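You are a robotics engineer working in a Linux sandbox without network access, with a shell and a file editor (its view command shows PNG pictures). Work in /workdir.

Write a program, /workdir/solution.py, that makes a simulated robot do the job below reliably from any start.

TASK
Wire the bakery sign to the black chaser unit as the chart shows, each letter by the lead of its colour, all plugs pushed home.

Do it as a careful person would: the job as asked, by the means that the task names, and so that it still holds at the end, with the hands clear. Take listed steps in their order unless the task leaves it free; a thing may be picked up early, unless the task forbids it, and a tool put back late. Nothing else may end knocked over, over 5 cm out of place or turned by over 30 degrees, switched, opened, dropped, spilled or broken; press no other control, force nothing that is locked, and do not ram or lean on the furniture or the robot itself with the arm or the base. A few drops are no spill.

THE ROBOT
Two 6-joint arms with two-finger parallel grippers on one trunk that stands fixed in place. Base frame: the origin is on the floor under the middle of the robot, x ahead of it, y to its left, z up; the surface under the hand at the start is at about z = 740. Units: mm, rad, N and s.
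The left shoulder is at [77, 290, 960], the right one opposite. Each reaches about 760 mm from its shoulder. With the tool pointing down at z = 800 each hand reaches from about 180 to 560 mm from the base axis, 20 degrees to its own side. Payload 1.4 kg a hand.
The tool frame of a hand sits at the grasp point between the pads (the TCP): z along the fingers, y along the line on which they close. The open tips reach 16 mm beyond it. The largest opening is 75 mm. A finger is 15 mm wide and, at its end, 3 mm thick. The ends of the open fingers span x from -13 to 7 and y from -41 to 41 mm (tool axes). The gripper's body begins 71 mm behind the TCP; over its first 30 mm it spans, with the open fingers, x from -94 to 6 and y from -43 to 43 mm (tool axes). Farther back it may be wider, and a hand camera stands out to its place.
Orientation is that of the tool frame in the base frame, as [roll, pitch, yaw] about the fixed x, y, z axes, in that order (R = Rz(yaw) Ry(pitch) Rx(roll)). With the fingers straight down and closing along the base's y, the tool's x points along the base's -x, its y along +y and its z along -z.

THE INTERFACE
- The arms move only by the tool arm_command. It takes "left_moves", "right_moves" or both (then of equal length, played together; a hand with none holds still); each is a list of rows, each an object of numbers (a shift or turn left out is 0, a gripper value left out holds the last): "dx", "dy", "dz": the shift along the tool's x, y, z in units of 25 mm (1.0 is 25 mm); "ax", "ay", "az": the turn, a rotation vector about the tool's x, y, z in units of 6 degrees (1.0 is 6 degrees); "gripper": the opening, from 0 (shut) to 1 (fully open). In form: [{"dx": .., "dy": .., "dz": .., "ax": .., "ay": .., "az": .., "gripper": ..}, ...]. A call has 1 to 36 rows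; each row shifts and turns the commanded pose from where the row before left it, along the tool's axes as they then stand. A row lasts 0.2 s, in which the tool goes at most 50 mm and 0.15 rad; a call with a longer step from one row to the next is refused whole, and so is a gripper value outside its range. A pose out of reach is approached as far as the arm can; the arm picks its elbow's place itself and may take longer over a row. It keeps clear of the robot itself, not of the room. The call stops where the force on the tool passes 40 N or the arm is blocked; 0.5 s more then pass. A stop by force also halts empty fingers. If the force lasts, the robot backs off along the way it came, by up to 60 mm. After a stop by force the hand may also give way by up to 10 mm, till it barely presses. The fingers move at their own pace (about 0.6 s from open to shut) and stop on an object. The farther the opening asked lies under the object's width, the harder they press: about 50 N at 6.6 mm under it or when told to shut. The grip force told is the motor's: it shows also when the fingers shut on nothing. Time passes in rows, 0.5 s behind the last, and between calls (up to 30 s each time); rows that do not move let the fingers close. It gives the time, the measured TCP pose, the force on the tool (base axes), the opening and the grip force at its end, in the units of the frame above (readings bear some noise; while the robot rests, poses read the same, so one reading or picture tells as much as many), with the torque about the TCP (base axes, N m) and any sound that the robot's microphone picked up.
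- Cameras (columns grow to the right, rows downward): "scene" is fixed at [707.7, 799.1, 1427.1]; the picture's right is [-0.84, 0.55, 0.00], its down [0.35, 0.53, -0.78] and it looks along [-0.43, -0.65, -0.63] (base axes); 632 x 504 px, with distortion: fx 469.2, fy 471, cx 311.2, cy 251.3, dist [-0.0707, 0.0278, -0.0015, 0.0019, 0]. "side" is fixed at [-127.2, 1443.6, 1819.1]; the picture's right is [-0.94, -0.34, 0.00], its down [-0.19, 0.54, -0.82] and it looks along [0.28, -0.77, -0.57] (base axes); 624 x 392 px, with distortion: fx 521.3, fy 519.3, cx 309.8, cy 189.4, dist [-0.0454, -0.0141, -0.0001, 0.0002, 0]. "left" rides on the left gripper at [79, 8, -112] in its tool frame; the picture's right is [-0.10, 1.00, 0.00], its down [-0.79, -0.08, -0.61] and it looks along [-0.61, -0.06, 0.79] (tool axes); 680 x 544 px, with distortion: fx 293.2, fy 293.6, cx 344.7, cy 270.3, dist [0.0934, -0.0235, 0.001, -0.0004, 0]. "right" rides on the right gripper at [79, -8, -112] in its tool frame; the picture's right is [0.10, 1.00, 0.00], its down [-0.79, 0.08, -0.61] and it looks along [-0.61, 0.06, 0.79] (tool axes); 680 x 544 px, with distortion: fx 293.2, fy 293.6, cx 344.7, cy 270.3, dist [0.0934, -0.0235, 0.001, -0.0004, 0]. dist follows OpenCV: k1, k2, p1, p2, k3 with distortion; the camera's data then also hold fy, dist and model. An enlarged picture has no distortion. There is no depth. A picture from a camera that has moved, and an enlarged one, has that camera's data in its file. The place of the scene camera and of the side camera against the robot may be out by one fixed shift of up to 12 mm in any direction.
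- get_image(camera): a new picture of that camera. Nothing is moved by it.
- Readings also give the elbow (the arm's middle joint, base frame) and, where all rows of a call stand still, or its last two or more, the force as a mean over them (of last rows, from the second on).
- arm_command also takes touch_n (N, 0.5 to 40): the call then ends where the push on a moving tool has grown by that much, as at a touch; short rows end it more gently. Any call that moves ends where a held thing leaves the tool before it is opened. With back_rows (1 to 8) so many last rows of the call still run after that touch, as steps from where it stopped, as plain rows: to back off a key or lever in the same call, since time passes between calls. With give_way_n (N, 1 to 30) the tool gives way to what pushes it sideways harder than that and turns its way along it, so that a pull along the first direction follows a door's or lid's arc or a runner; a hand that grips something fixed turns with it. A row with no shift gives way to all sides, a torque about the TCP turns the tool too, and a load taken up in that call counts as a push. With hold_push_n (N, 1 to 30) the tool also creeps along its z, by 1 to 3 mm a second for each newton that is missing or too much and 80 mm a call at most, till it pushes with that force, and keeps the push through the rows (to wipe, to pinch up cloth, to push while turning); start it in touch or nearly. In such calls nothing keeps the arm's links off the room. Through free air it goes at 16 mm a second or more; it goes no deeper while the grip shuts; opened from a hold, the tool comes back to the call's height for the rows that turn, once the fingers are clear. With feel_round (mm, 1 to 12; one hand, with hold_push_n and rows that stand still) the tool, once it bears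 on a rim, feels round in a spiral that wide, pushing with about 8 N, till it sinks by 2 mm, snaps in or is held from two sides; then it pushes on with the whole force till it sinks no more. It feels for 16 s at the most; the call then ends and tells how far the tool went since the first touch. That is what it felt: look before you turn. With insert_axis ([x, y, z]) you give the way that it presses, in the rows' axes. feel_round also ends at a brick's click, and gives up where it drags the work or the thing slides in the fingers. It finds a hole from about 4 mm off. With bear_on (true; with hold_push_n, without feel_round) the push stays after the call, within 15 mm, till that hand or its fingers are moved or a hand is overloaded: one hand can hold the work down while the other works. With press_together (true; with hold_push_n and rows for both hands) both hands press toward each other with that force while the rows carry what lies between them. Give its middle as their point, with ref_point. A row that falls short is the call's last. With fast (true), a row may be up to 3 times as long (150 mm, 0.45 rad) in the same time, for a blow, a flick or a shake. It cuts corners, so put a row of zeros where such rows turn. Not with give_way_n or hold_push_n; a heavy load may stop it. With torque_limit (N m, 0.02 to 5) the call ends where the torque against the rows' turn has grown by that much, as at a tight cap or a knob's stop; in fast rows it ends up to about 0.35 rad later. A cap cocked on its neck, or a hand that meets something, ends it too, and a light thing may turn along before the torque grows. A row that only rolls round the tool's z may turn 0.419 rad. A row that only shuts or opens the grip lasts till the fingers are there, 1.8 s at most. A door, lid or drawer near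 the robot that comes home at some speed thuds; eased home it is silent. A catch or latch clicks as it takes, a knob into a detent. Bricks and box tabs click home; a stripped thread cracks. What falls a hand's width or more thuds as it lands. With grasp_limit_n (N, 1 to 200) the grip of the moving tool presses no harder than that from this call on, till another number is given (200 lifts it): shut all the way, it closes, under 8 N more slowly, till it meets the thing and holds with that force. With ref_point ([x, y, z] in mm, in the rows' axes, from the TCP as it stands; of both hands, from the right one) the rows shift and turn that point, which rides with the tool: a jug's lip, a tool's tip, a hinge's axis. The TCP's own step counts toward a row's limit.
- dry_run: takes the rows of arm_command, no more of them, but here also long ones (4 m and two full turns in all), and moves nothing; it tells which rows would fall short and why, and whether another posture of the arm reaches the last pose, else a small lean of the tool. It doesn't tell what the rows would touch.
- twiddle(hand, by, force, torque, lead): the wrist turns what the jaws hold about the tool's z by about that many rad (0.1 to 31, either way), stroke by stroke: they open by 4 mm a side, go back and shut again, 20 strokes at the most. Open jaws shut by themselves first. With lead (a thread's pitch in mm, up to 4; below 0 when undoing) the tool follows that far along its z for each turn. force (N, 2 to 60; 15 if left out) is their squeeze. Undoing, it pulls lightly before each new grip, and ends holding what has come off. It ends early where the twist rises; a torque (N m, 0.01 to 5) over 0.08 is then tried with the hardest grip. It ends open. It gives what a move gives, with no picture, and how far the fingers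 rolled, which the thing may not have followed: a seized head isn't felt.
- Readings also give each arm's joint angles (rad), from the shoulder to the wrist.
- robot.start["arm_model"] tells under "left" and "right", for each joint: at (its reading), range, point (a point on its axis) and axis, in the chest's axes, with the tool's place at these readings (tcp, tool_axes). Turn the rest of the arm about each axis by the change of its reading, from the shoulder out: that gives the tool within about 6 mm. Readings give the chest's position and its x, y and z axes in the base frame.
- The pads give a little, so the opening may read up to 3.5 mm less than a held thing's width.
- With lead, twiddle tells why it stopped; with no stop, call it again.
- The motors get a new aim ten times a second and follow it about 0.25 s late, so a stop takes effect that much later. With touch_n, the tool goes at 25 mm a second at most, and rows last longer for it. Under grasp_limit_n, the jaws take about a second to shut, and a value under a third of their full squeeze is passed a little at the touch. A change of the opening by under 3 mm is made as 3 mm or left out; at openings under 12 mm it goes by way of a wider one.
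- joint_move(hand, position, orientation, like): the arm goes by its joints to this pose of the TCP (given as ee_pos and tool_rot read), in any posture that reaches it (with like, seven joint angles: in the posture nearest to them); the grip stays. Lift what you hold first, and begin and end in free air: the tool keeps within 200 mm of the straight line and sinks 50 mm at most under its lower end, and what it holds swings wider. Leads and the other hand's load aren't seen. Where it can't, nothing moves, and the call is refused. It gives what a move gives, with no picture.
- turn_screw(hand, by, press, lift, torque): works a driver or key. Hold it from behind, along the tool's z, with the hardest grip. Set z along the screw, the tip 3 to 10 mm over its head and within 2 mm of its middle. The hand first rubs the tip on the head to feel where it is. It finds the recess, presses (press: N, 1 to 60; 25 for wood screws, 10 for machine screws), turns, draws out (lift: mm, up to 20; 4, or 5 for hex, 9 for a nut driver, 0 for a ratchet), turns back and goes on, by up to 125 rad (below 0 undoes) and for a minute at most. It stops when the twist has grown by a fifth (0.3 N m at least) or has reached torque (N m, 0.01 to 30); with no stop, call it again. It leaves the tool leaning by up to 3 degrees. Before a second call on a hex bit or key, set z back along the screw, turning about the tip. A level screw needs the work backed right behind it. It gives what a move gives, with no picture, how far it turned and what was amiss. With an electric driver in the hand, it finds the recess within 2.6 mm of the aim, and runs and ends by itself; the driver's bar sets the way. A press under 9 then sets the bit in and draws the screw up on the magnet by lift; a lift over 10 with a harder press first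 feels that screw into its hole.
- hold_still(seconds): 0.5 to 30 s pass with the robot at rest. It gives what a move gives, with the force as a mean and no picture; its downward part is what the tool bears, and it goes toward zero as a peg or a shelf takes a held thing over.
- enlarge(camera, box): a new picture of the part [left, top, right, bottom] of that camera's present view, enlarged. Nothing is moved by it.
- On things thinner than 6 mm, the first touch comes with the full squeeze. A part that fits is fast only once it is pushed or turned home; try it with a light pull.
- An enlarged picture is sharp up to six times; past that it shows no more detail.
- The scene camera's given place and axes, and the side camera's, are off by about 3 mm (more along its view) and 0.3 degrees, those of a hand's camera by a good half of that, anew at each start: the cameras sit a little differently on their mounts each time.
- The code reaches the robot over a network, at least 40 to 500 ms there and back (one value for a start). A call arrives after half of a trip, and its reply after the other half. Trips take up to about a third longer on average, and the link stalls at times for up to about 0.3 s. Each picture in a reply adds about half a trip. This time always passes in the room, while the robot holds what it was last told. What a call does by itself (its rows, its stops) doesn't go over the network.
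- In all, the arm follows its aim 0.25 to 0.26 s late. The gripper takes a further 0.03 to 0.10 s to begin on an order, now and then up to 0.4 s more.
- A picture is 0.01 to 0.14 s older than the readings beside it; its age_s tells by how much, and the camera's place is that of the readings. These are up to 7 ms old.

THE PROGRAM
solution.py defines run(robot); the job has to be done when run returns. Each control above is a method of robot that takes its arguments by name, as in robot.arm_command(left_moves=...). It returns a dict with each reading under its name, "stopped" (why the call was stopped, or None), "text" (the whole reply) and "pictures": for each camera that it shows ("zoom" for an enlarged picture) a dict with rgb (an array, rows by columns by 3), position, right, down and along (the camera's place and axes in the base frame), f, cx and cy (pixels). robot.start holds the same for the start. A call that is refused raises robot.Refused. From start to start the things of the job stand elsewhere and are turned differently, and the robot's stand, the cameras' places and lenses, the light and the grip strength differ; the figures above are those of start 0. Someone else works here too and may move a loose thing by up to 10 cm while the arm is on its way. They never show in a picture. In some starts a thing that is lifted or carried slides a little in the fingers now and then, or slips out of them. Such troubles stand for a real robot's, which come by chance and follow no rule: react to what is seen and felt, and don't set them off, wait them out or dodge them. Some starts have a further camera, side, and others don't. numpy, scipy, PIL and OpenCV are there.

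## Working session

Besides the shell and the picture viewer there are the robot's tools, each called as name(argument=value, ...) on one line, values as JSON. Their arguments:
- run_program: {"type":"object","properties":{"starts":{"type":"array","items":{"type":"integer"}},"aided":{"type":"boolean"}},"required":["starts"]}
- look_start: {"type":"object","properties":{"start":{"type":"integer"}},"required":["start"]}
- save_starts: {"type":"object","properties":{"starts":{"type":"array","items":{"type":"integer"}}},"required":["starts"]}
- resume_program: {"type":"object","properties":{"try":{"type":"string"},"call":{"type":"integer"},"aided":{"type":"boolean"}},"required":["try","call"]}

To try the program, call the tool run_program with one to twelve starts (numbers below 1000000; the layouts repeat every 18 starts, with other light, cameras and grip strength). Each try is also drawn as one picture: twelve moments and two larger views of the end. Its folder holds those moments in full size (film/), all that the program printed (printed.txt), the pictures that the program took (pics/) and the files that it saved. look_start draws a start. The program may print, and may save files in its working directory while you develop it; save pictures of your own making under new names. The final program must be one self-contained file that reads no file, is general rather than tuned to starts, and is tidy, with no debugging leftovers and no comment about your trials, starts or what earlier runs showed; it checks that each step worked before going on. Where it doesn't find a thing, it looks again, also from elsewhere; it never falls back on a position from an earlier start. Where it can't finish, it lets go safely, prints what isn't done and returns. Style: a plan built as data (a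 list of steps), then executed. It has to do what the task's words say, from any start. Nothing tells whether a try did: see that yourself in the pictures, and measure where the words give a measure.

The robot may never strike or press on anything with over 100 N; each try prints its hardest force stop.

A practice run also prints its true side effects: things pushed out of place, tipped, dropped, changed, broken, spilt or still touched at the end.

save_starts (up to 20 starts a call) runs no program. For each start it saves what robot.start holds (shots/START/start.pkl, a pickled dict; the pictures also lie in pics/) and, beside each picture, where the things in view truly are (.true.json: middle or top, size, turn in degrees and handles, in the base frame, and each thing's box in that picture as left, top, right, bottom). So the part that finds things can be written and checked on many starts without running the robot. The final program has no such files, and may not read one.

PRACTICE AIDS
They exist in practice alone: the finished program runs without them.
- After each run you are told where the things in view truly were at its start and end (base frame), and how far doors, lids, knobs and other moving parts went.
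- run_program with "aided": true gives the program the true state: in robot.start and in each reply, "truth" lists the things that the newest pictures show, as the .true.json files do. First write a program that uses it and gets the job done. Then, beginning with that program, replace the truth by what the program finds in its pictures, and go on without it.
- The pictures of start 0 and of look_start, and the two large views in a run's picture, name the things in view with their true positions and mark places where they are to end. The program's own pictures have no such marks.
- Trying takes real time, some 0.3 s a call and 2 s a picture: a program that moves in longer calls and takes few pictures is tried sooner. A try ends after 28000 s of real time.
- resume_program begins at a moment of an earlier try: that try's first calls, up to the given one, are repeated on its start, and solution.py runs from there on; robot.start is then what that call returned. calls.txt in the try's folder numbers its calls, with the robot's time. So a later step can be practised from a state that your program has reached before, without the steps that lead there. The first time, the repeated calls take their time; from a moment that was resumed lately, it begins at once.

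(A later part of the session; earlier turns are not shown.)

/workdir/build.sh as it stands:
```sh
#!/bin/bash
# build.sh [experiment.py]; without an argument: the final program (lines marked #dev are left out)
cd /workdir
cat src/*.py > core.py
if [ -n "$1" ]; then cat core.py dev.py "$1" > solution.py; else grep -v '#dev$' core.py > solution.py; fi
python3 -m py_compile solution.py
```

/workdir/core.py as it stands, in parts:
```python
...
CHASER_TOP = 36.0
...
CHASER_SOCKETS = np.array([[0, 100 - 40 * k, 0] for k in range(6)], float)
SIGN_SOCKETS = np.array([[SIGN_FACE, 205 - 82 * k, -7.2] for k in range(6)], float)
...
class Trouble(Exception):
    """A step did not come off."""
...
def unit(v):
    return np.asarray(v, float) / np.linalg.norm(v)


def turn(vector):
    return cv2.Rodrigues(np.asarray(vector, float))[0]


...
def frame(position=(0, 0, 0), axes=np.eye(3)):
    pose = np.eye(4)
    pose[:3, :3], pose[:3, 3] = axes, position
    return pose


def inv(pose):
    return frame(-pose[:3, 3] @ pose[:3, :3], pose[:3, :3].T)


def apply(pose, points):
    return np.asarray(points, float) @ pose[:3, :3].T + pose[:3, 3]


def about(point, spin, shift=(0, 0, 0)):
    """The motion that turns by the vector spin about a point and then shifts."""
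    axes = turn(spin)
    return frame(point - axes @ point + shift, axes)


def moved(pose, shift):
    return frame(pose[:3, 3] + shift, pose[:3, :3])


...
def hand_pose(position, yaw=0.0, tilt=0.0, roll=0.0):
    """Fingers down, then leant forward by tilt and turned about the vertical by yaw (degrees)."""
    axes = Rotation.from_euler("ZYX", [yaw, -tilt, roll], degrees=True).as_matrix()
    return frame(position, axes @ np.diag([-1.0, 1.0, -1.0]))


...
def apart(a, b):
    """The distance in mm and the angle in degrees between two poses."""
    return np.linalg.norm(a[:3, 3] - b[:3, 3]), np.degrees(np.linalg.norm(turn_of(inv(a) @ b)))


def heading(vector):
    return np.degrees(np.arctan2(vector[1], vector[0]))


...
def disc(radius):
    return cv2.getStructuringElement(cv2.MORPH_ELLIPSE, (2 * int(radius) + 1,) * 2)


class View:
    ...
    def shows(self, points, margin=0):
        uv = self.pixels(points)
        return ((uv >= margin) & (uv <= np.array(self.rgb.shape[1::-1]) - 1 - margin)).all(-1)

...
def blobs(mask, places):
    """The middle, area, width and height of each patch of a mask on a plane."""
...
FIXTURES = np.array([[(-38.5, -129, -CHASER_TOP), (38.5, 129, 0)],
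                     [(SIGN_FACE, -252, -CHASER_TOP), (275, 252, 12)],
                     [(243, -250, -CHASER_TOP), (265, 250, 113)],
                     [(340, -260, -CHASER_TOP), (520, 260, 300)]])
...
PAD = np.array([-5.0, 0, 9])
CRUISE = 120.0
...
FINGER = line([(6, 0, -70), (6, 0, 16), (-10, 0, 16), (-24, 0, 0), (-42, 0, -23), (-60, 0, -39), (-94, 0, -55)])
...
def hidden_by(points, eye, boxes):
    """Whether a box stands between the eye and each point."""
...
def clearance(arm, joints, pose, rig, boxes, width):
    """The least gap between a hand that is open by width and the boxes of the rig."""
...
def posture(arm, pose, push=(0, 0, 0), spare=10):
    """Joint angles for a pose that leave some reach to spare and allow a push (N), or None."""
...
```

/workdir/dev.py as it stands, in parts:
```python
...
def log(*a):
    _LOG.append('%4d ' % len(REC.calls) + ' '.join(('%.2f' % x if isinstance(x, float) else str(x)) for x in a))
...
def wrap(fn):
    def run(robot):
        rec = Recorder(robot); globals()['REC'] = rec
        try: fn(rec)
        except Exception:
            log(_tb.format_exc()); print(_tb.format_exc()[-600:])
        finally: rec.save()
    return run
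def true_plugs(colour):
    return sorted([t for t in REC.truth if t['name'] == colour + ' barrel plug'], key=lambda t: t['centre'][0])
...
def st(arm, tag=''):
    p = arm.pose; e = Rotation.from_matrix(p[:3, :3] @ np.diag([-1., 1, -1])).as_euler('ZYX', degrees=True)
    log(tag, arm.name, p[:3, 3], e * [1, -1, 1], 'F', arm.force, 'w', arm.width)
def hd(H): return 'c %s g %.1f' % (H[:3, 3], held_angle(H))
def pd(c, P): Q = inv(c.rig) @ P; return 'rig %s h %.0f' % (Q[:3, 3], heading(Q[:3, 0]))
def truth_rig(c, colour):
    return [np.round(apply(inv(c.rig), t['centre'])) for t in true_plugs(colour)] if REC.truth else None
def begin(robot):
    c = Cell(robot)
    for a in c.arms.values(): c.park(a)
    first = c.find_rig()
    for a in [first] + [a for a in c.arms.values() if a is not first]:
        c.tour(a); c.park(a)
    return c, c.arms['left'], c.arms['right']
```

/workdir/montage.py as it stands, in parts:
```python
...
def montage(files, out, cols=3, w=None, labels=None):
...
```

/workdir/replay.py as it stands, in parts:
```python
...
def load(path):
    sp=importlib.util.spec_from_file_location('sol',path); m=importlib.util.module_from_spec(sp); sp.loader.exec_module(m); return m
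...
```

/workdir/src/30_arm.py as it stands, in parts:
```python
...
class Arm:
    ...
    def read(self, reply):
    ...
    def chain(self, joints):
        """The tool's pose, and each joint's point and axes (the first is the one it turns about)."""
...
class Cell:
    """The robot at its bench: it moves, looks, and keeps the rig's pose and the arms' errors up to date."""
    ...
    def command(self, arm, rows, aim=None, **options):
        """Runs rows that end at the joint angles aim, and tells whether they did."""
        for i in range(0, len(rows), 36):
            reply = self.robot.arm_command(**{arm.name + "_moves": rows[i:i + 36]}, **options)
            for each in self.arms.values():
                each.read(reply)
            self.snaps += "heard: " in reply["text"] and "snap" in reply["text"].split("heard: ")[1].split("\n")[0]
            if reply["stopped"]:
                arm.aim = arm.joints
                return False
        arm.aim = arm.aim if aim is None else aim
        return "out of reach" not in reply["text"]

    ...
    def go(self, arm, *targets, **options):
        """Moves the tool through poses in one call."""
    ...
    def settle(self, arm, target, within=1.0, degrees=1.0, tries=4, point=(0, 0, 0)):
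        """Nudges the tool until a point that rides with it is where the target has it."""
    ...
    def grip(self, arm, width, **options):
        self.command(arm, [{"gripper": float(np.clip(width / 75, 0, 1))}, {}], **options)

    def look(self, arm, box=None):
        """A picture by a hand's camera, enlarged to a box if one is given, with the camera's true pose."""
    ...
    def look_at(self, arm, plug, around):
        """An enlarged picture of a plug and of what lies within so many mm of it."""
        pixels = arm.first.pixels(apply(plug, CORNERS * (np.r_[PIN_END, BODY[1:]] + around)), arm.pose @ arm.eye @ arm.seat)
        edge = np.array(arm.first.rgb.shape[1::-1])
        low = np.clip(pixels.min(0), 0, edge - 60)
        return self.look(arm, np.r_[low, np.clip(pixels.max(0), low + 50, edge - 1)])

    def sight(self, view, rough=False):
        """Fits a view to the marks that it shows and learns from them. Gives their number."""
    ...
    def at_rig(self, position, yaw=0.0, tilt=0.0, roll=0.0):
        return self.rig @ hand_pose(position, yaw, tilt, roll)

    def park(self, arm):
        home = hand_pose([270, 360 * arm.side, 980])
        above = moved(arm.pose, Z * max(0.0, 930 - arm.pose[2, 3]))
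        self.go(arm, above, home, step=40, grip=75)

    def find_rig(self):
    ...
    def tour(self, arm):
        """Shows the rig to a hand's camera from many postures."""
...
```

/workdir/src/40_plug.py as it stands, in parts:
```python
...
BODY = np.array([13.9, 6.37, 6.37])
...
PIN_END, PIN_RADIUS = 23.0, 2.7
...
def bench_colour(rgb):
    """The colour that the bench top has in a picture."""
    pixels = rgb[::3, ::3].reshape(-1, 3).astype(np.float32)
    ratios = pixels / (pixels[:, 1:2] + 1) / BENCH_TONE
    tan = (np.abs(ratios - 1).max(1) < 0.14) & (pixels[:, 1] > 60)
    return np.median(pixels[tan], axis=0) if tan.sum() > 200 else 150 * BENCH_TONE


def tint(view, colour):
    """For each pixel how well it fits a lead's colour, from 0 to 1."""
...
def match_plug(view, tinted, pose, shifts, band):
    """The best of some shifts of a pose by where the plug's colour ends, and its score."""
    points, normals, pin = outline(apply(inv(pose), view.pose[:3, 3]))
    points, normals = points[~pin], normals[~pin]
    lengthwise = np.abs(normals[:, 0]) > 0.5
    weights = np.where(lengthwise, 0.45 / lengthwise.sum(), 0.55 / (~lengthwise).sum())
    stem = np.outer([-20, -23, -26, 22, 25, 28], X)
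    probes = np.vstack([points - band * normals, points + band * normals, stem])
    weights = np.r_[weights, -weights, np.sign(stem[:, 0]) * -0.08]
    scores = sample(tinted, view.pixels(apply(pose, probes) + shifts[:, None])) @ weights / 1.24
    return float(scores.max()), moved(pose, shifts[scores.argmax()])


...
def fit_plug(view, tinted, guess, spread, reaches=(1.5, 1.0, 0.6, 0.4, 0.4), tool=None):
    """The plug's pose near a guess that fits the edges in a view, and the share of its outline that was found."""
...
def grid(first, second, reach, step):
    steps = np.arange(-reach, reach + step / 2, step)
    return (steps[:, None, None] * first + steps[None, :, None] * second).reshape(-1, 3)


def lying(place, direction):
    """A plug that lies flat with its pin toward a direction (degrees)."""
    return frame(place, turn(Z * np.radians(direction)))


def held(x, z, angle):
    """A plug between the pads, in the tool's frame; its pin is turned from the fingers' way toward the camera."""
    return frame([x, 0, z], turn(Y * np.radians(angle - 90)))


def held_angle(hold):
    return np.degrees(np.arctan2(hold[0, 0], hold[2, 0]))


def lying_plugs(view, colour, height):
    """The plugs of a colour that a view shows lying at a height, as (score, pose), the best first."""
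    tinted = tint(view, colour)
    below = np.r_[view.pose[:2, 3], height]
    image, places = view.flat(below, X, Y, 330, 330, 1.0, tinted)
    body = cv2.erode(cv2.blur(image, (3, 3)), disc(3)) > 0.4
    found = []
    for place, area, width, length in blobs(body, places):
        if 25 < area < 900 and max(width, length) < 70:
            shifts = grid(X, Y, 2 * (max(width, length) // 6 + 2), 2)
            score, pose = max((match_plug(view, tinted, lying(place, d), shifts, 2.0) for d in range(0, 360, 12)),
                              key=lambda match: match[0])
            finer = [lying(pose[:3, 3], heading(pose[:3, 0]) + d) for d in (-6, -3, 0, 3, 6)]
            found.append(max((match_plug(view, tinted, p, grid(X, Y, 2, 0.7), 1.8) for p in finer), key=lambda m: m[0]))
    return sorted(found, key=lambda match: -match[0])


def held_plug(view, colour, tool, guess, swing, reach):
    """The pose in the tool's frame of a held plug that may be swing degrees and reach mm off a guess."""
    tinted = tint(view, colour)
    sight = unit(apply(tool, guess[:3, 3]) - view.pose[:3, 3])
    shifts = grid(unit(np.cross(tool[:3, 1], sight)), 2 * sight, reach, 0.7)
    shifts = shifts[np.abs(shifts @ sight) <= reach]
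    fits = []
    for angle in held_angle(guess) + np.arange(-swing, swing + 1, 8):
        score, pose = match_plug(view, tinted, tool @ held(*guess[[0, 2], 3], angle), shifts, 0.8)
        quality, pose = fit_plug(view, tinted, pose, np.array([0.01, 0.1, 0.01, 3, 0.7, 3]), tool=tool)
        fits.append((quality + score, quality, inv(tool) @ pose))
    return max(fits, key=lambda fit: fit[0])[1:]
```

```bash
cd /workdir; python3 - <<'EOF'
p='/workdir/src/30_arm.py'; s=open(p).read()
s=s.replace('''self.snaps += "heard: " in reply["text"] and "snap" in reply["text"].split("heard: ")[1].split("\\n")[0]''','''self.snaps += "snap" in str(reply.get("heard"))''')
open(p,'w').write(s)
p='/workdir/src/40_plug.py'; s=open(p).read()
i=s.index('def lying_plugs'); j=s.index('def held_plug')
s=s[:i]+'''def match_lying(view, tinted, place, directions, reach):
    """The best match of a lying plug within reach of a place, as (score, pose)."""
    shifts = grid(X, Y, reach, 2)
    pose = max((match_plug(view, tinted, lying(place, d), shifts, 2.0) for d in directions), key=lambda match: match[0])[1]
    finer = [lying(pose[:3, 3], heading(pose[:3, 0]) + d) for d in (-6, -3, 0, 3, 6)]
    return max((match_plug(view, tinted, p, grid(X, Y, 2.1, 0.7), 1.8) for p in finer), key=lambda match: match[0])


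def lying_plugs(view, colour, height):
    """The plugs of a colour that a view shows lying at a height, as (score, pose), the best first."""
    tinted = tint(view, colour)
    ahead = view.pose[:3, 3] + 120 * view.pose[:3, 2]
    image, places = view.flat(np.r_[ahead[:2], height], X, Y, 330, 330, 1.0, tinted)
    body = cv2.erode(cv2.blur(image, (3, 3)), disc(3)) > 0.4
    found = [match_lying(view, tinted, place, range(0, 360, 12), 2 * (max(width, length) // 6 + 2))
             for place, area, width, length in blobs(body, places) if 25 < area < 900 and max(width, length) < 70]
    return sorted(found, key=lambda match: -match[0])


def clutter(view, height):
    """Places on the bench that a view shows covered by something, as an array of points."""
    ahead = view.pose[:3, 3] + 120 * view.pose[:3, 2]
    image, places = view.flat(np.r_[ahead[:2], height], X, Y, 330, 330, 1.0)
    image = cv2.GaussianBlur(image, (0, 0), 0.8) + 4
    bench = bench_colour(view.rgb) + 4
    shade = np.log(image / bench)
    odd = (np.ptp(shade, axis=2) > 0.22) & (image.max(2) > 0.45 * bench.max())
    return places[::2, ::2][(cv2.blur(odd.astype(np.float32), (3, 3)) > 0.6)[::2, ::2] & view.shows(places[::2, ::2], 2)]


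'''+s[j:]
open(p,'w').write(s)
EOF
cat > src/60_job.py <<'EOF'

# ---------------------------------------------------------------- handling the leads

OPENING = 30.0
LANE = 105.0
HANG = 335.0
WALL = FIXTURES[0, 1, 0]
PIVOT_SITE = 112.0
PIN = PIN_END - BODY[0]
TEST_PUSH = 7.0
PUSHES = {"chaser": (11, 15, 19, 23, 27, 31, 35), "sign": (10, 13, 16, 18, 20, 22, 24)}


class Job(Cell):
    """Takes the leads up and plugs them in."""

    def __init__(self, robot):
        super().__init__(robot)
        self.plugged = {}
        self.litter = np.zeros((0, 3))

    # ------------------------------------------------------------ room and travel

    @property
    def floor(self):
        return self.rig[2, 3] - CHASER_TOP

    def local(self, points):
        return apply(inv(self.rig), points)

    def boxes(self):
        """The fixtures and the plugs that are in, in the rig's frame."""
        plugs = [CHASER_SOCKETS[k] + [(-8, -8, 0), (8, 8, 37)] if end == "chaser" else
                 SIGN_SOCKETS[k] + [(-37, -8, -8), (0, 8, 8)] for end, k in self.plugged]
        return list(FIXTURES) + plugs

    def fits(self, arm, pose, width=13, push=(0, 0, 0), gap=1.5):
        joints = posture(arm, pose, push)
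        return joints is not None and clearance(arm, joints, pose, self.rig, self.boxes(), width) > gap

    def bearing(self, arm, point):
        """The yaw at which an arm reaches straight out to a point of the rig."""
        return heading(self.rig[:3, :3].T @ (apply(self.rig, point) - arm.base))

    def by_pads(self, point, yaw, tilt):
        return self.at_rig(point, yaw, tilt) @ frame(-PAD)

    def raised(self, arm, pose, height):
        """The pose lifted to a height over the rig, leant outward as far as the reach calls for."""
        lifted = moved(pose, Z * max(0.0, self.rig[2, 3] + height - pose[2, 3]))
        across = unit(np.cross(lifted[:3, 3] - arm.base, Z))
        for lean in range(0, 91, 8):
            leant = about(lifted[:3, 3], across * np.radians(lean)) @ lifted
            if posture(arm, leant) is not None:
                return leant
        raise Trouble("the %s arm can't lift its hand there" % arm.name)

    def travel(self, arm, target, height=CRUISE, **options):
        """Up, across and down to a pose."""
        first, last = self.raised(arm, arm.pose, height), self.raised(arm, target, height)
        joints = (posture(arm, first) + posture(arm, last)) / 2
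        middle = frame((first[:3, 3] + last[:3, 3]) / 2, arm.chain(joints)[0][:3, :3])
        vias = [middle] if apart(first, last)[1] > 60 and posture(arm, middle) is not None else []
        self.go(arm, first, *vias, last, target, **options)

    def free_of_litter(self, plug):
        """How far the nearest cable keeps from the places where the fingers come down beside a plug."""
        points = apply(inv(plug), self.litter)[:, :2]
        return min(np.linalg.norm(points - np.c_[np.clip(points[:, 0], -25, 15), 0 * points[:, 0]], axis=1), default=99)

    # ------------------------------------------------------------ finding a plug

    def survey(self, arm, pose, colour):
        """The loose plugs of a colour that a hand's camera shows from a pose."""
        if apart(arm.pose, pose)[0] > 15:
            self.travel(arm, pose, step=40, grip=75)
        view = self.look(arm)
        self.sight(view)
        eye = self.local(view.pose[:3, 3])
        litter = clutter(view, self.floor + 2)
        self.litter = litter[~hidden_by(self.local(litter), eye, FIXTURES + [[-3], [3]])]
        found = lying_plugs(view, colour, self.floor + BODY[2])
        log('survey', arm.name, colour, [('%.2f' % s, pd(self, p)) for s, p in found if s > .45], truth_rig(self, colour))  #dev
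        return [(score, plug) for score, plug in found if score > 0.6 and not hidden_by(self.local(plug[:3, 3]), eye, self.boxes())]

    def side_view(self, arm):
        return hand_pose([270, 360 * arm.side, 980])

    def lane_view(self, arm, y):
        point = np.array([50, y, 130])
        return self.raised(arm, self.at_rig(point, self.bearing(arm, point) / 3), 0)

    def close_look(self, arm, colour, plug):
        """A lying plug's pose from an enlarged picture, or None if it isn't there."""
        view = self.look_at(arm, plug, 22)
        tinted = tint(view, colour)
        score, pose = match_lying(view, tinted, plug[:3, 3], heading(plug[:3, 0]) + np.arange(-24, 25, 8), 16)
        quality, pose = fit_plug(view, tinted, pose, np.array([0.01, 0.03, 0.1, 3, 3, 0.3]))
        log('close look %.2f q %.2f' % (score, quality), pd(self, pose), 'moved', pose[:3, 3] - plug[:3, 3])  #dev
        return lying(pose[:3, 3], heading(pose[:3, 0])) if score > 0.7 else None

    # ------------------------------------------------------------ taking a plug

    def grasp(self, plug, way, tilt, rise=1.0):
        """The hand's pose for a lying plug, with the pin toward the camera (way -1) or away from it (way 1)."""
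        pose = hand_pose(plug[:3, 3], heading(way * plug[:3, 0]), tilt)
        lowest = (FINGER @ pose[2, :3]).min()
        ahead = 13.0 if way > 0 else -1.0 + 9 * np.sin(np.radians(tilt))
        place = plug[:3, 3] - way * ahead * plug[:3, 0]
        return frame([place[0], place[1], self.floor + rise - lowest], pose[:3, :3])

    def can_take(self, arm, pose):
        return self.fits(arm, pose, OPENING) and posture(arm, moved(pose, Z * 40)) is not None

    def pick(self, arm, colour, plug, way, tilt):
        """Takes a lying plug and gives its pose in the hand."""
        self.travel(arm, moved(self.grasp(plug, way, tilt), Z * 30), step=35, grip=OPENING)
        plug = self.close_look(arm, colour, plug)
        if plug is None:
            raise Trouble("the %s plug is not where it was" % colour)
        for rise in (1.0, 4.5):
            pose = self.grasp(plug, way, tilt, rise)
            if not self.fits(arm, pose, OPENING, gap=0):
                raise Trouble("no room for the hand at the %s plug" % colour)
            self.go(arm, moved(pose, Z * 12), step=10)
            self.go(arm, moved(pose, Z * 2), step=6)
            self.settle(arm, pose, within=1.2, degrees=2, tries=2)
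            self.grip(arm, 0, grasp_limit_n=12)
            log('shut', arm.width, 'off', arm.pose[:3, 3] - pose[:3, 3])  #dev
            if 11 < arm.width < 14:
                break
            self.grip(arm, OPENING)
        else:
            raise Trouble("the fingers did not close on the %s plug" % colour)
        self.grip(arm, 0, grasp_limit_n=200)
        hold = inv(arm.pose) @ plug
        self.go(arm, moved(pose, Z * 25), step=12)
        return held(hold[0, 3], hold[2, 3], held_angle(hold))

    def check_grip(self, arm):
        if not 10.5 < arm.width < 14:
            raise Trouble("the plug has left the fingers")

    def in_hand(self, arm, colour, guess, swing=8, reach=5):
        """The pose of the plug in the hand, from an enlarged picture."""
        self.check_grip(arm)
        tool = arm.pose
        view = self.look_at(arm, tool @ guess, 5 + reach + swing / 3)
        quality, hold = held_plug(view, colour, tool, guess, swing, reach)
        log('in hand q %.2f' % quality, hd(hold), 'tip', apply(hold, X * PIN_END), 'guess', hd(guess))  #dev
        return hold

    def let_go(self, arm, width=24):
        self.grip(arm, width)
        self.go(arm, moved(arm.pose, Z * 45), step=12)

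    # ------------------------------------------------------------ laying a lead out

    def lay_path(self, arm, y):
        """The poses that set the hanging plug down in the lane, with its pin toward the sign."""
        points = [(LANE - 20, y, HANG - CHASER_TOP), (LANE - 25, y, HANG - CHASER_TOP - 45),
                  (LANE - 85, y, HANG - CHASER_TOP - 120)]
        return [self.raised(arm, self.at_rig(p, self.bearing(arm, p), 30), 0) for p in points]

    def lay_out(self, arm, y):
        """Lifts the lead till it hangs, and lays its free plug into the lane between the chaser and the sign."""
        here = self.local(arm.pose[:3, 3])
        gate = np.array([LANE - 20, 240 * arm.side, HANG])
        top = np.r_[here[:2], HANG]
        poses = [self.raised(arm, self.at_rig(p, self.bearing(arm, p), 30), 0) for p in (top, gate)]
        path = self.lay_path(arm, y)
        self.go(arm, self.raised(arm, arm.pose, CRUISE), poses[0], step=25)
        self.check_grip(arm)
        self.go(arm, poses[1], moved(path[0], Z * 25), step=20)
        self.look(arm); self.robot.get_image(camera='scene'); log('hang', self.local(arm.pose[:3, 3]), truth_rig(self, COL))  #dev
        self.robot.hold_still(seconds=2)
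        self.check_grip(arm)
        self.go(arm, *path, step=10)
        self.robot.get_image(camera='scene'); log('laid', self.local(arm.pose[:3, 3]), truth_rig(self, COL))  #dev

    # ------------------------------------------------------------ turning a plug in the fingers

    def pivot_path(self, arm, hold, angle):
        """Poses that roll the plug against the chaser's wall until it stands at about angle to the fingers."""
        length = np.linalg.norm((apply(hold, X * PIN_END) - PAD)[[0, 2]])
        last = max(angle - 15, 0)
        first = max(last, held_angle(hold) - 63)
        poses = []
        for share in np.linspace(0, 1, 5):
            slope = np.radians(np.interp(share, (0, 1), (min(90 - held_angle(hold) + first, 60), 78)))
            height = 2 - length * (1 - np.sin(slope)) + 4 * (1 - share)
            point = [WALL + 2 + length * np.cos(slope), PIVOT_SITE * arm.side, height]
            poses.append(self.by_pads(point, 0, np.interp(share, (0, 1), (first, last))))
        return poses

    def pivot(self, arm, colour, hold, angle):
        """Turns the held plug until its pin points along the fingers, and gives its new pose in the hand."""
        forward = self.rig[:3, 0]
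        self.travel(arm, moved(self.pivot_path(arm, hold, angle)[0], 22 * forward + 12 * Z), step=25)
        hold = self.in_hand(arm, colour, hold, 16, 7)
        for _ in range(3):
            if held_angle(hold) < angle + 10:
                return hold
            path = self.pivot_path(arm, hold, angle)
            self.go(arm, moved(path[0], 12 * forward), step=10)
            self.go(arm, moved(path[0], 2 * forward), step=5)
            for _ in range(2):
                self.grip(arm, 0, grasp_limit_n=1)
            self.go(arm, *path, step=3, swing=0.06, push=-np.outer([0.5, 1.5, 2, 2.5, 3], forward), point=PAD)
            log('pivoted', self.local(apply(arm.pose, PAD)), arm.width)  #dev
            self.grip(arm, 0, grasp_limit_n=200)
            self.go(arm, moved(path[-1], 15 * forward), moved(path[-1], 28 * forward + 18 * Z), step=8)
            turned = about(PAD, Y * np.radians(angle - held_angle(hold))) @ hold
            hold = self.in_hand(arm, colour, turned, 32, 8)
        raise Trouble("the %s plug does not turn in the fingers" % colour)

    # ------------------------------------------------------------ plugging in

    def socket(self, end, k, spin=0.0):
        """A socket's mouth, with x pointing in; spin is the hand's yaw over the chaser and its roll at the sign."""
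        if end == "chaser":
            return self.rig @ frame(CHASER_SOCKETS[k], turn(Z * np.radians(spin)) @ np.array([-Z, Y, -X]).T)
        return self.rig @ frame(SIGN_SOCKETS[k], turn(X * np.radians(spin)))

    def approach(self, arm, end, k, hold):
        """The socket's frame for a way in that the arm can manage with this hold, or None."""
        if end == "chaser":
            spins = self.bearing(arm, CHASER_SOCKETS[k]) + np.array([0, -15, 15, -30, 30, -45, -60]) * arm.side
        else:
            spins = np.array([0, -12, -24, 12]) * arm.side
        for spin in spins:
            mouth = self.socket(end, k, spin)
            home, outside = (mouth @ frame(X * -gap) @ inv(hold) for gap in (BODY[0], PIN_END + 25))
            if self.fits(arm, home, push=mouth[:3, 0] * PUSHES[end][-3], gap=0.5) and self.fits(arm, outside):
                return mouth
        return None

    def insert(self, arm, end, k, hold):
        """Feels for the socket with the pin and pushes the plug home."""
        mouth = self.approach(arm, end, k, hold)
        if mouth is None:
            raise Trouble("the %s arm has no way to %s socket %d" % (arm.name, end, k + 1))
        inward, nose = mouth[:3, 0], apply(hold, X * PIN_END)
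        axes = (mouth @ inv(hold))[:3, :3]

        def at(depth, aside=(0, 0)):
            return frame(apply(mouth, np.r_[depth, aside]) - axes @ nose, axes)

        def tip():
            return apply(inv(mouth) @ arm.pose, nose)

        def land(depth, aside):
            self.go(arm, at(depth - 5, tip()[1:]), at(depth - 4, aside), step=6)
            self.go(arm, at(depth + 1, aside), step=2.5, push=inward * 0.5, point=nose)
            return tip()

        def press(force, depth, aside):
            self.go(arm, at(depth, aside), step=10, swing=0.05, push=inward * force, point=nose)
            return tip()[0]

        self.travel(arm, at(-25), height=70 if end == "chaser" else 30, step=20)
        self.sight(self.look(arm))
        mouth = self.socket(end, k) @ frame(axes=(inv(self.socket(end, k)) @ mouth)[:3, :3])
        self.look_at(arm, mouth @ frame(X * -25), 20)  #dev
        beside = np.array([7.0, 0])
        self.go(arm, at(-8, beside), step=10)
        landed = land(2, beside)
        log('ref land', landed)  #dev
        flat = press(TEST_PUSH, landed[0], landed[1:])
        log('ref push', tip(), arm.force)  #dev
        surface = press(2, landed[0] - 1, landed[1:])
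        log('ref light', tip(), arm.force)  #dev
        return
EOF
cat > e12.py <<'EOF'
RESUME = ('011_start0', 38)
COL = 'blue'
def begin(robot):
    c = Job(robot)
    for a in c.arms.values(): c.park(a)
    first = c.find_rig()
    for a in [first] + [a for a in c.arms.values() if a is not first]:
        c.tour(a); c.park(a)
    return c, c.arms['left'], c.arms['right']
def main(robot):
    c, L, R = begin(robot); log('rig', c.rig[:3, 3])
    plug = c.survey(L, c.side_view(L), COL)[0][1]
    log([c.can_take(L, c.grasp(plug, -1, t)) for t in (-15, -5, 0)])
    hold = c.pick(L, COL, plug, -1, -15)
    hold = c.in_hand(L, COL, hold)
    c.lay_out(L, -41)
    hold = c.pivot(L, COL, hold, 20)
    c.robot.get_image(camera='scene'); log(truth_rig(c, COL))
    c.insert(L, 'chaser', 3, hold)
run = wrap(main)
EOF
./build.sh e12.py
```

```text
(no output)
```

resume_program(try="011_start0", call=38, aided=true)

```text
start 0: the program ran to its end; ended at 117 s after 43 calls; force stops 0; side effects: bakery blue a is still touched; bakery blue is still touched; picture: runs/022_start0/film.png
truly, at the start (base frame, mm): green jumper lead middle [465.0, -312.0, 743.0]; green barrel plug middle [313.0, -290.0, 746.0], turned -98.0 degrees; green barrel plug middle [616.0, -333.0, 746.0], turned -98.0 degrees; red jumper lead middle [444.0, 435.0, 743.0]; red barrel plug middle [296.0, 472.0, 746.0], turned -104.0 degrees; red barrel plug middle [593.0, 399.0, 746.0], turned -104.0 degrees; yellow jumper lead middle [346.0, -350.0, 743.0]; yellow barrel plug middle [193.0, -341.0, 746.0], turned -93.0 degrees; yellow barrel plug middle [499.0, -359.0, 746.0], turned -93.0 degrees; blue jumper lead middle [483.0, 293.0, 743.0]; blue barrel plug middle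 [330.0, 286.0, 746.0], turned -87.0 degrees; blue barrel plug middle [636.0, 302.0, 746.0], turned -87.0 degrees; white jumper lead middle [355.0, 350.0, 743.0]; white barrel plug middle [202.0, 345.0, 746.0], turned -88.0 degrees; white barrel plug middle [508.0, 356.0, 746.0], turned -88.0 degrees; orange jumper lead middle [431.0, -240.0, 743.0]
truly, at the end (base frame, mm): green jumper lead middle [465.0, -312.0, 743.0]; green barrel plug middle [313.0, -290.0, 746.0], turned -98.0 degrees; green barrel plug middle [616.0, -333.0, 746.0], turned -98.0 degrees; red jumper lead middle [444.0, 435.0, 743.0]; red barrel plug middle [296.0, 472.0, 746.0], turned -104.0 degrees; red barrel plug middle [593.0, 399.0, 746.0], turned -104.0 degrees; yellow jumper lead middle [346.0, -350.0, 743.0]; yellow barrel plug middle [193.0, -341.0, 746.0], turned -93.0 degrees; yellow barrel plug middle [499.0, -359.0, 746.0], turned -93.0 degrees; blue jumper lead middle [413.0, 75.0, 779.0]; blue barrel plug middle [354.0, 151.0, 789.0], turned -90.0 degrees; blue barrel plug middle [383.0, -56.0, 747.0], turned 151.0 degrees; white jumper lead middle [355.0, 350.0, 743.0]; white barrel plug middle [202.0, 345.0, 746.0], turned -88.0 degrees; white barrel plug middle [508.0, 356.0, 746.0], turned -88.0 degrees; orange jumper lead middle [431.0, -240.0, 743.0]
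solution.py:664: RuntimeWarning: divide by zero encountered in divide
  weights = np.where(lengthwise, 0.45 / lengthwise.sum(), 0.55 / (~lengthwise).sum())
Traceback (most recent call last):
  File "solution.py", line 1164, in run
    try: fn(rec)
         ~~^^^^^
  File "solution.py", line 1212, in main
    hold = c.pivot(L, COL, hold, 20)
  File "solution.py", line 1061, in pivot
    raise Trouble("the %s plug does not turn in the fingers" % colour)
<run_path>.Trouble: the blue plug does not turn in the fingers
```

```bash
cd /workdir; cut -c1-200 runs/022_start0/log.txt | head -30; ls runs/022_start0/pics | grep png; cat montage.py; cat > pics.py <<'EOF'
import sys, glob, cv2, montage, os
run=sys.argv[1]; cols=int(sys.argv[2]); w=int(sys.argv[3]); want=sys.argv[4:]
fs=sorted(glob.glob('runs/%s*/pics/*.png'%run)); ims=[];tags=[]
for f in fs:
    n=int(os.path.basename(f).split('_')[0])
    if any((int(a.split('-')[0])<=n<=int(a.split('-')[-1])) for a in want): ims.append(cv2.imread(f)); tags.append(os.path.basename(f)[:-4])
montage.montage(ims,'v/m.png',cols,w,tags)
EOF
python3 pics.py 022 4 460 1-999
```

```text
  38 rig [272.1  45.3 775.8]
  39 survey left blue [('0.93', 'rig [ 49.  245.3 -29.6] h -175')] [array([ 62., 240., -30.]), array([369., 250., -30.])]
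  39 [np.False_, True, True]
  41 close look 1.00 q 0.86 rig [ 48.1 244.2 -29.6] h -177 moved [-0.9 -1.1  0.1]
  45 shut 12.60 off [ 0.4 -0.3 -0.4]
  48 in hand q 0.75 c [ 0.5  0.3 11.7] g 66.6 tip [21.6  0.5 20.8] guess c [ 0.4  0.  12.7] g 75.1
  52 hang [ 83.6 -38.7 325.2] [array([ 90., -50., 315.]), array([ 129., -110.,   82.])]
  55 laid [ 22.9 -42.8 179.9] [array([ 32., -53., 168.]), array([ 109., -119.,  -18.])]
  57 in hand q 0.65 c [ 0.4  0.1 10.8] g 74.5 tip [22.5 -0.1 16.9] guess c [ 0.5  0.3 11.7] g 66.6
  62 pivoted [ 49.  110.7   2.3] 13.00
  65 in hand q 1.00 c [-6.7 -0.  17.1] g 38.1 tip [ 7.5  0.1 35.2] guess c [-3.3  0.1 14.4] g 20.0
  70 pivoted [ 49.3 112.7   1.2] 13.00
  73 in hand q 1.00 c [-6.5 -0.1 17.1] g 37.4 tip [ 7.4  0.  35.4] guess c [-9.1 -0.  16.2] g 20.0
  78 pivoted [ 49.1 112.1   1.2] 13.00
  81 in hand q 1.00 c [-6.7 -0.4 16.2] g 36.4 tip [ 7.  -0.3 34.7] guess c [-8.9 -0.1 16.3] g 20.0
  81 Traceback (most recent call last):
  File "solution.py", line 1164, in run
    try: fn(rec)
         ~~^^^^^
  File "solution.py", line 1212, in main
    hold = c.pivot(L, COL, hold, 20)
  File "solution.py", line 1061, in pivot
    raise Trouble("the %s plug does not turn in the fingers" % colour)
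<run_path>.Trouble: the blue plug does not turn in the fingers

048_left.png
051_zoom.png
059_zoom.png
063_left.png
064_scene.png
068_scene.png
070_zoom.png
080_zoom.png
090_zoom.png
100_zoom.png
import sys, cv2, numpy as np
def montage(files, out, cols=3, w=None, labels=None):
    ims=[cv2.imread(f) if isinstance(f,str) else f for f in files]
    ims=[i if i is not None else np.zeros((100,100,3),np.uint8) for i in ims]
    if w: ims=[cv2.resize(i,(w,int(i.shape[0]*w/i.shape[1])),interpolation=cv2.INTER_AREA if w<i.shape[1] else cv2.INTER_CUBIC) for i in ims]
    H=max(i.shape[0] for i in ims); W=max(i.shape[1] for i in ims)
    rows=(len(ims)+cols-1)//cols
    M=np.zeros((rows*H,cols*W,3),np.uint8)
    for k,i in enumerate(ims):
        r,c=divmod(k,cols); M[r*H:r*H+i.shape[0],c*W:c*W+i.shape[1]]=i
        lab=labels[k] if labels else (files[k][-40:] if isinstance(files[k],str) else str(k))
        cv2.putText(M,lab,(c*W+4,r*H+14),0,0.45,(0,255,255),1)
    cv2.imwrite(out,M)
if __name__=='__main__':
    montage(sys.argv[4:],sys.argv[1],int(sys.argv[2]),int(sys.argv[3]) or None)
```

View /workdir/v/m.png

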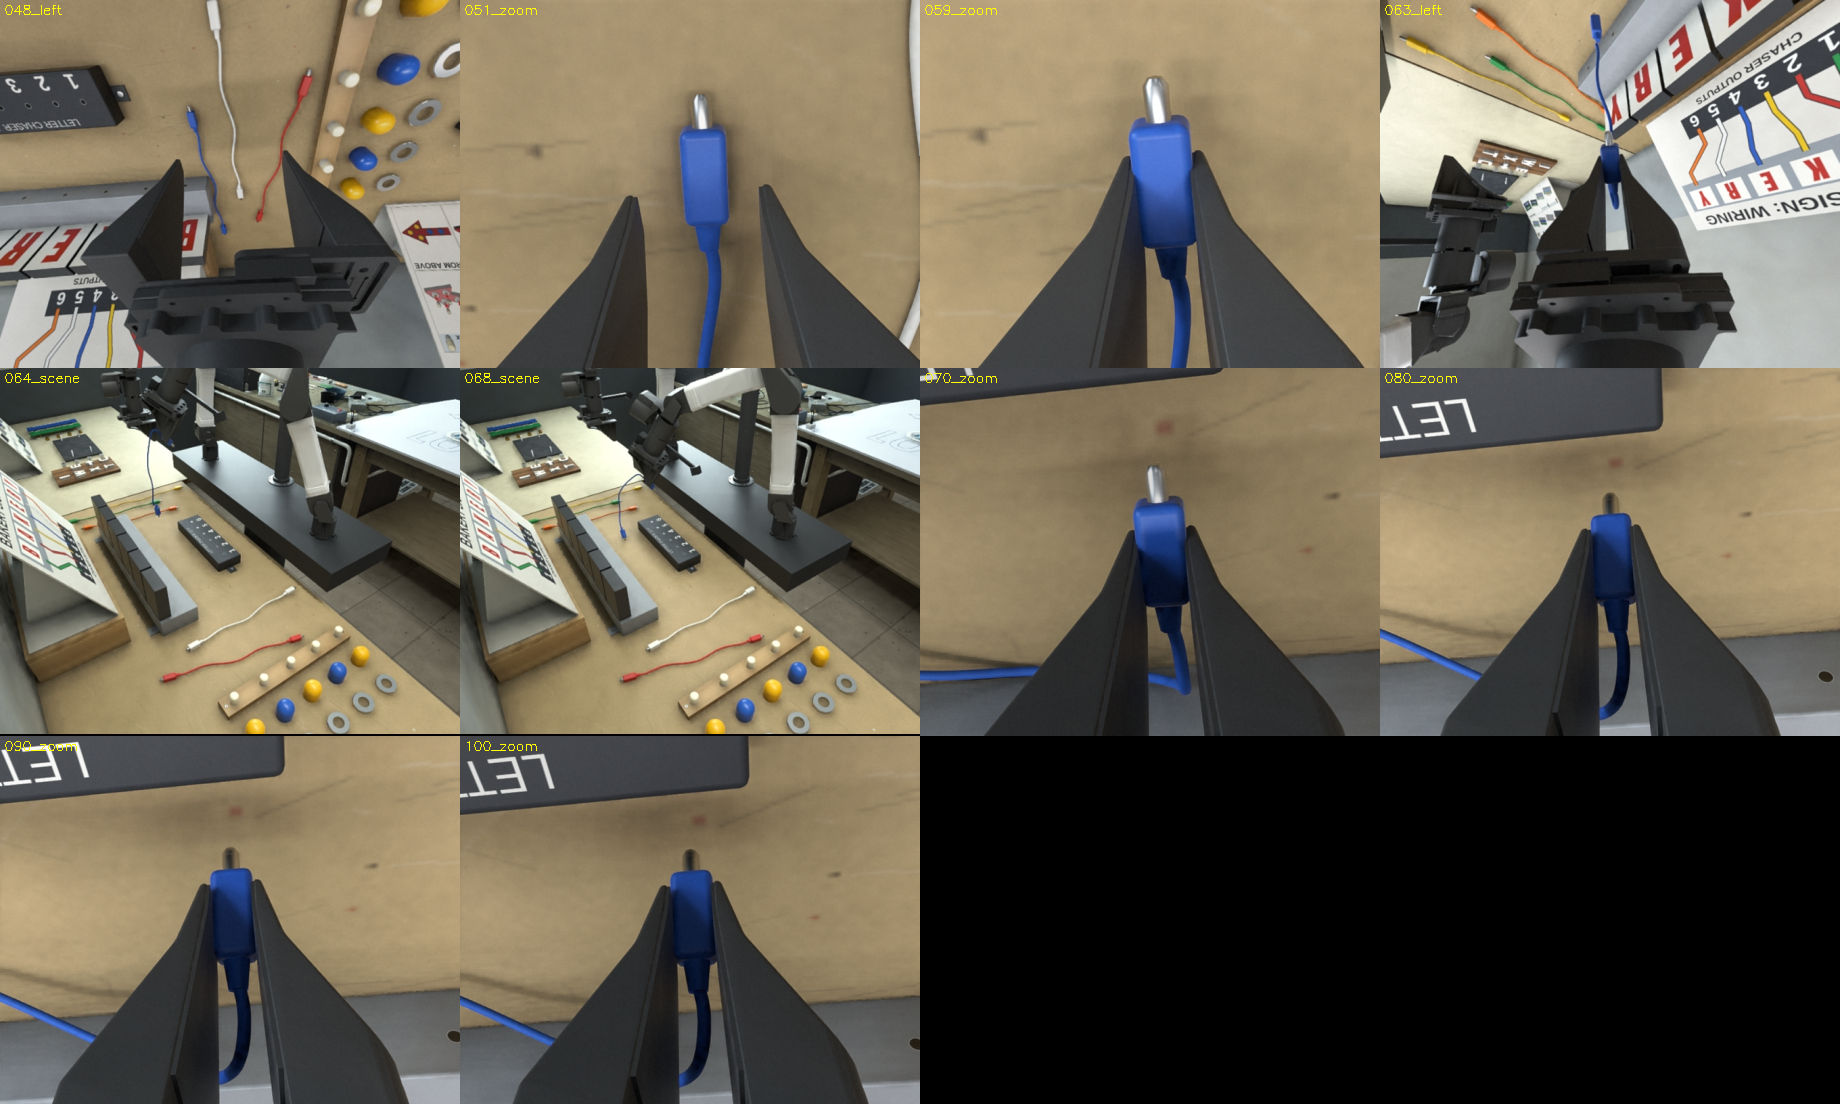

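```bash
cd /workdir; python3 - <<'EOF'
p='/workdir/src/60_job.py'; s=open(p).read()
s=s.replace("ahead = 13.0 if way > 0 else -1.0 + 9 * np.sin(np.radians(tilt))","ahead = 13.0 if way > 0 else 4.5 - 10 * np.sin(np.radians(tilt))")
i=s.index('    def lay_path'); j=s.index('    # ------------------------------------------------------------ turning a plug')
s=s[:i]+'''    def aloft(self, arm, point, tilt=20):
        """A pose high over a point of the rig, with the hand reaching straight out."""
        return self.raised(arm, self.at_rig(point, self.bearing(arm, point), tilt), 0)

    def lift_clear(self, arm):
        """Lifts a lead off the bench till it hangs."""
        x, y, _ = self.local(arm.pose[:3, 3])
        self.go(arm, self.raised(arm, arm.pose, CRUISE), self.aloft(arm, np.array([min(x, 30), y, 250])), step=25)
        self.check_grip(arm)

    def over(self, arm, spot, height):
        """The pose from which the lead's free plug hangs over a spot."""
        point = np.r_[spot, height]
        return self.aloft(arm, point - DROOP * turn(Z * np.radians(self.bearing(arm, point)))[:, 0])

'''+s[j:]
s=s.replace("HANG = 335.0\n","HANG = 335.0\nDROOP = 65.0\n")
s=s.replace('''        self.travel(arm, moved(self.pivot_path(arm, hold, angle)[0], 22 * forward + 12 * Z), step=25)
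''','''        start = moved(self.pivot_path(arm, hold, angle)[0], 22 * forward + 12 * Z)
        self.go(arm, self.raised(arm, start, 70), start, step=20)
''')
s=s.replace("first = max(last, held_angle(hold) - 63)","first = max(last, held_angle(hold) - 55)")
open(p,'w').write(s)
p='/workdir/src/40_plug.py'; s=open(p).read()
s=s.replace("    lengthwise = np.abs(normals[:, 0]) > 0.5\n","    lengthwise = np.abs(normals[:, 0]) > 0.5 * np.abs(normals[:, 0]).max()\n")
open(p,'w').write(s)
p='/workdir/dev.py'; s=open(p).read()
s=s.replace("    c = Cell(robot)","    c = Job(robot)")
s+='''
def tr(c, colour):
    c.robot.get_image(camera='scene')
    return ['%s %s' % (np.round(c.local(t['centre'])), t.get('turn_deg', t.get('turn', ''))) for t in true_plugs(colour)]
'''
open(p,'w').write(s)
EOF
python3 -c "
import json
print([t for t in json.load(open('/workdir/shots/0/pics/000_scene.true.json'))['things'] if 'plug' in t['name']][0])"
cat > e12.py <<'EOF'
RESUME = ('011_start0', 38)
COL = 'blue'
def main(robot):
    c, L, R = begin(robot); log('rig', c.rig[:3, 3])
    plug = c.survey(L, c.side_view(L), COL)[0][1]
    hold = c.pick(L, COL, plug, -1, -10)
    c.lift_clear(L)
    hold = c.pivot(L, COL, hold, 20)
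    k = 3
    for spot in ((125, 130), (125, -130), (125, -180)):
        c.go(L, c.raised(L, L.pose, 100), c.over(L, spot, 250), step=20); robot.hold_still(seconds=1); st(L); log('hang', c.local(L.pose[:3, 3]), tr(c, COL))
        c.go(L, c.over(L, spot, 190), step=10)
        mouth = c.approach(L, 'chaser', k, hold); end = mouth @ frame(X * -70) @ inv(hold)
        c.go(L, moved(end, X * 40), step=12); log('laid', tr(c, COL))
        c.go(L, mouth @ frame(X * -35) @ inv(hold), step=12); log('at socket', tr(c, COL))
    c.insert(L, 'chaser', 3, hold)
run = wrap(main)
EOF
./build.sh e12.py
```

```text
{'name': 'green barrel plug', 'centre': [313.0, -290.0, 746.0], 'size': [13.0, 13.0, 46.0], 'yaw': -98.0, 'tilt': 90, 'foot_top_z': [740.0, 753.0], 'box': [206, 181, 223, 189]}
```

resume_program(try="011_start0", call=38, aided=true)

```text
start 0: the program ran to its end; ended at 85 s after 24 calls; force stops 0; side effects: bakery blue a is still touched; picture: runs/023_start0/film.png
truly, at the start (base frame, mm): green jumper lead middle [465.0, -312.0, 743.0]; green barrel plug middle [313.0, -290.0, 746.0], turned -98.0 degrees; green barrel plug middle [616.0, -333.0, 746.0], turned -98.0 degrees; red jumper lead middle [444.0, 435.0, 743.0]; red barrel plug middle [296.0, 472.0, 746.0], turned -104.0 degrees; red barrel plug middle [593.0, 399.0, 746.0], turned -104.0 degrees; yellow jumper lead middle [346.0, -350.0, 743.0]; yellow barrel plug middle [193.0, -341.0, 746.0], turned -93.0 degrees; yellow barrel plug middle [499.0, -359.0, 746.0], turned -93.0 degrees; blue jumper lead middle [483.0, 293.0, 743.0]; blue barrel plug middle [330.0, 286.0, 746.0], turned -87.0 degrees; blue barrel plug middle [636.0, 302.0, 746.0], turned -87.0 degrees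; white jumper lead middle [355.0, 350.0, 743.0]; white barrel plug middle [202.0, 345.0, 746.0], turned -88.0 degrees; white barrel plug middle [508.0, 356.0, 746.0], turned -88.0 degrees; orange jumper lead middle [431.0, -240.0, 743.0]
truly, at the end (base frame, mm): green jumper lead middle [465.0, -312.0, 743.0]; green barrel plug middle [313.0, -290.0, 746.0], turned -98.0 degrees; green barrel plug middle [616.0, -333.0, 746.0], turned -98.0 degrees; red jumper lead middle [444.0, 435.0, 743.0]; red barrel plug middle [296.0, 472.0, 746.0], turned -104.0 degrees; red barrel plug middle [593.0, 399.0, 746.0], turned -104.0 degrees; yellow jumper lead middle [346.0, -350.0, 743.0]; yellow barrel plug middle [193.0, -341.0, 746.0], turned -93.0 degrees; yellow barrel plug middle [499.0, -359.0, 746.0], turned -93.0 degrees; blue jumper lead middle [423.0, 154.0, 902.0]; blue barrel plug middle [357.0, 187.0, 962.0], turned -111.0 degrees; blue barrel plug middle [409.0, 142.0, 761.0], turned -119.0 degrees; white jumper lead middle [355.0, 350.0, 743.0]; white barrel plug middle [202.0, 345.0, 746.0], turned -88.0 degrees; white barrel plug middle [508.0, 356.0, 746.0], turned -88.0 degrees; orange jumper lead middle [431.0, -240.0, 743.0]
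323, in solve
    miss = np.r_[(target[:3, 3] - tool[:3, 3]) / 200, turn_of(target @ inv(tool))]
                                                      ~~~~~~~^^^^^^^^^^^^^^^^^^^^
  File "solution.py", line 36, in turn_of
    return Rotation.from_matrix(matrix[:3, :3]).as_rotvec()
           ~~~~~~~~~~~~~~~~~~~~^^^^^^^^^^^^^^^^
  File "scipy/spatial/transform/_rotation.pyx", line 1143, in scipy.spatial.transform._rotation.Rotation.from_matrix
ValueError: Non-positive determinant (left-handed or null coordinate frame) in rotation matrix 0: [[-0.6  0.8 -0.1]
 [ 0.8  0.6  0. ]
 [-0.1  0.   1. ]].
```

```bash
cd /workdir; cut -c1-200 runs/023_start0/log.txt | head -40; python3 pics.py 023 4 460 55-999
```

```text
  38 rig [272.1  45.3 775.8]
  39 survey left blue [('0.93', 'rig [ 49.  245.3 -29.6] h -175')] [array([ 62., 240., -30.]), array([369., 250., -30.])]
  41 close look 1.00 q 0.90 rig [ 46.9 243.7 -29.5] h -177 moved [-2.  -1.6  0.1]
  45 shut 12.60 off [-0.5  0.2 -0.1]
  50 in hand q 0.68 c [-10.7  -0.   10.2] g 87.4 tip [12.3  0.2 11.2] guess c [-8.7  0.  10.5] g 79.8
  55 pivoted [ 49.  111.3   2.9] 13.00
  58 in hand q 0.91 c [-10.2   0.5  10.1] g 8.7 tip [-6.8  0.3 32.9] guess c [-8.3 -0.   4.2] g 20.0
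  60  left [ 332.4  201.2 1025.9] [-20.4  19.9   0.1] F [-0.6 -1.5 -3.7] w 12.20
  61 hang [ 63.1 154.9 250.1] ['[ 85. 141. 244.] ', '[153. 116.  18.] ']
  62 Traceback (most recent call last):
  File "solution.py", line 1159, in run
    try: fn(rec)
         ~~^^^^^
  File "solution.py", line 1207, in main
    mouth = c.approach(L, 'chaser', k, hold); end = mouth @ frame(X * -70) @ inv(hold)
  File "solution.py", line 1075, in approach
    if self.fits(arm, home, push=mouth[:3, 0] * PUSHES[end][-3], gap=0.5) and self.fits(arm, outside):
       ~~~~~~~~~^^^^^^^^^^^^^^^^^^^^^^^^^^^^^^^^^^^^^^^^^^^^^^^^^^^^^^^^^
  File "solution.py", line 885, in fits
    joints = posture(arm, pose, push)
  File "solution.py", line 837, in posture
    joints = arm.joints_for(pose, arm.ready)
  File "solution.py", line 382, in joints_for
    last, joints = joints, self.solve(inv(self.error(self.error_motions(joints))) @ target, joints)
                           ~~~~~~~~~~^^^^^^^^^^^^^^^^^^^^^^^^^^^^^^^^^^^^^^^^^^^^^^^^^^^^^^^^^^^^^^
  File "solution.py", line 323, in solve
    miss = np.r_[(target[:3, 3] - tool[:3, 3]) / 200, turn_of(target @ inv(tool))]
                                                      ~~~~~~~^^^^^^^^^^^^^^^^^^^^
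  File "solution.py", line 36, in turn_of
    return Rotation.from_matrix(matrix[:3, :3]).as_rotvec()
           ~~~~~~~~~~~~~~~~~~~~^^^^^^^^^^^^^^^^
  File "scipy/spatial/transform/_rotation.pyx", line 1143, in scipy.spatial.transform._rotation.Rotation.from_matrix
ValueError: Non-positive determinant (left-handed or null coordinate frame) in rotation matrix 0: [[-0.6  0.8 -0.1]
 [ 0.8  0.6  0. ]
 [-0.1  0.   1. ]].
```

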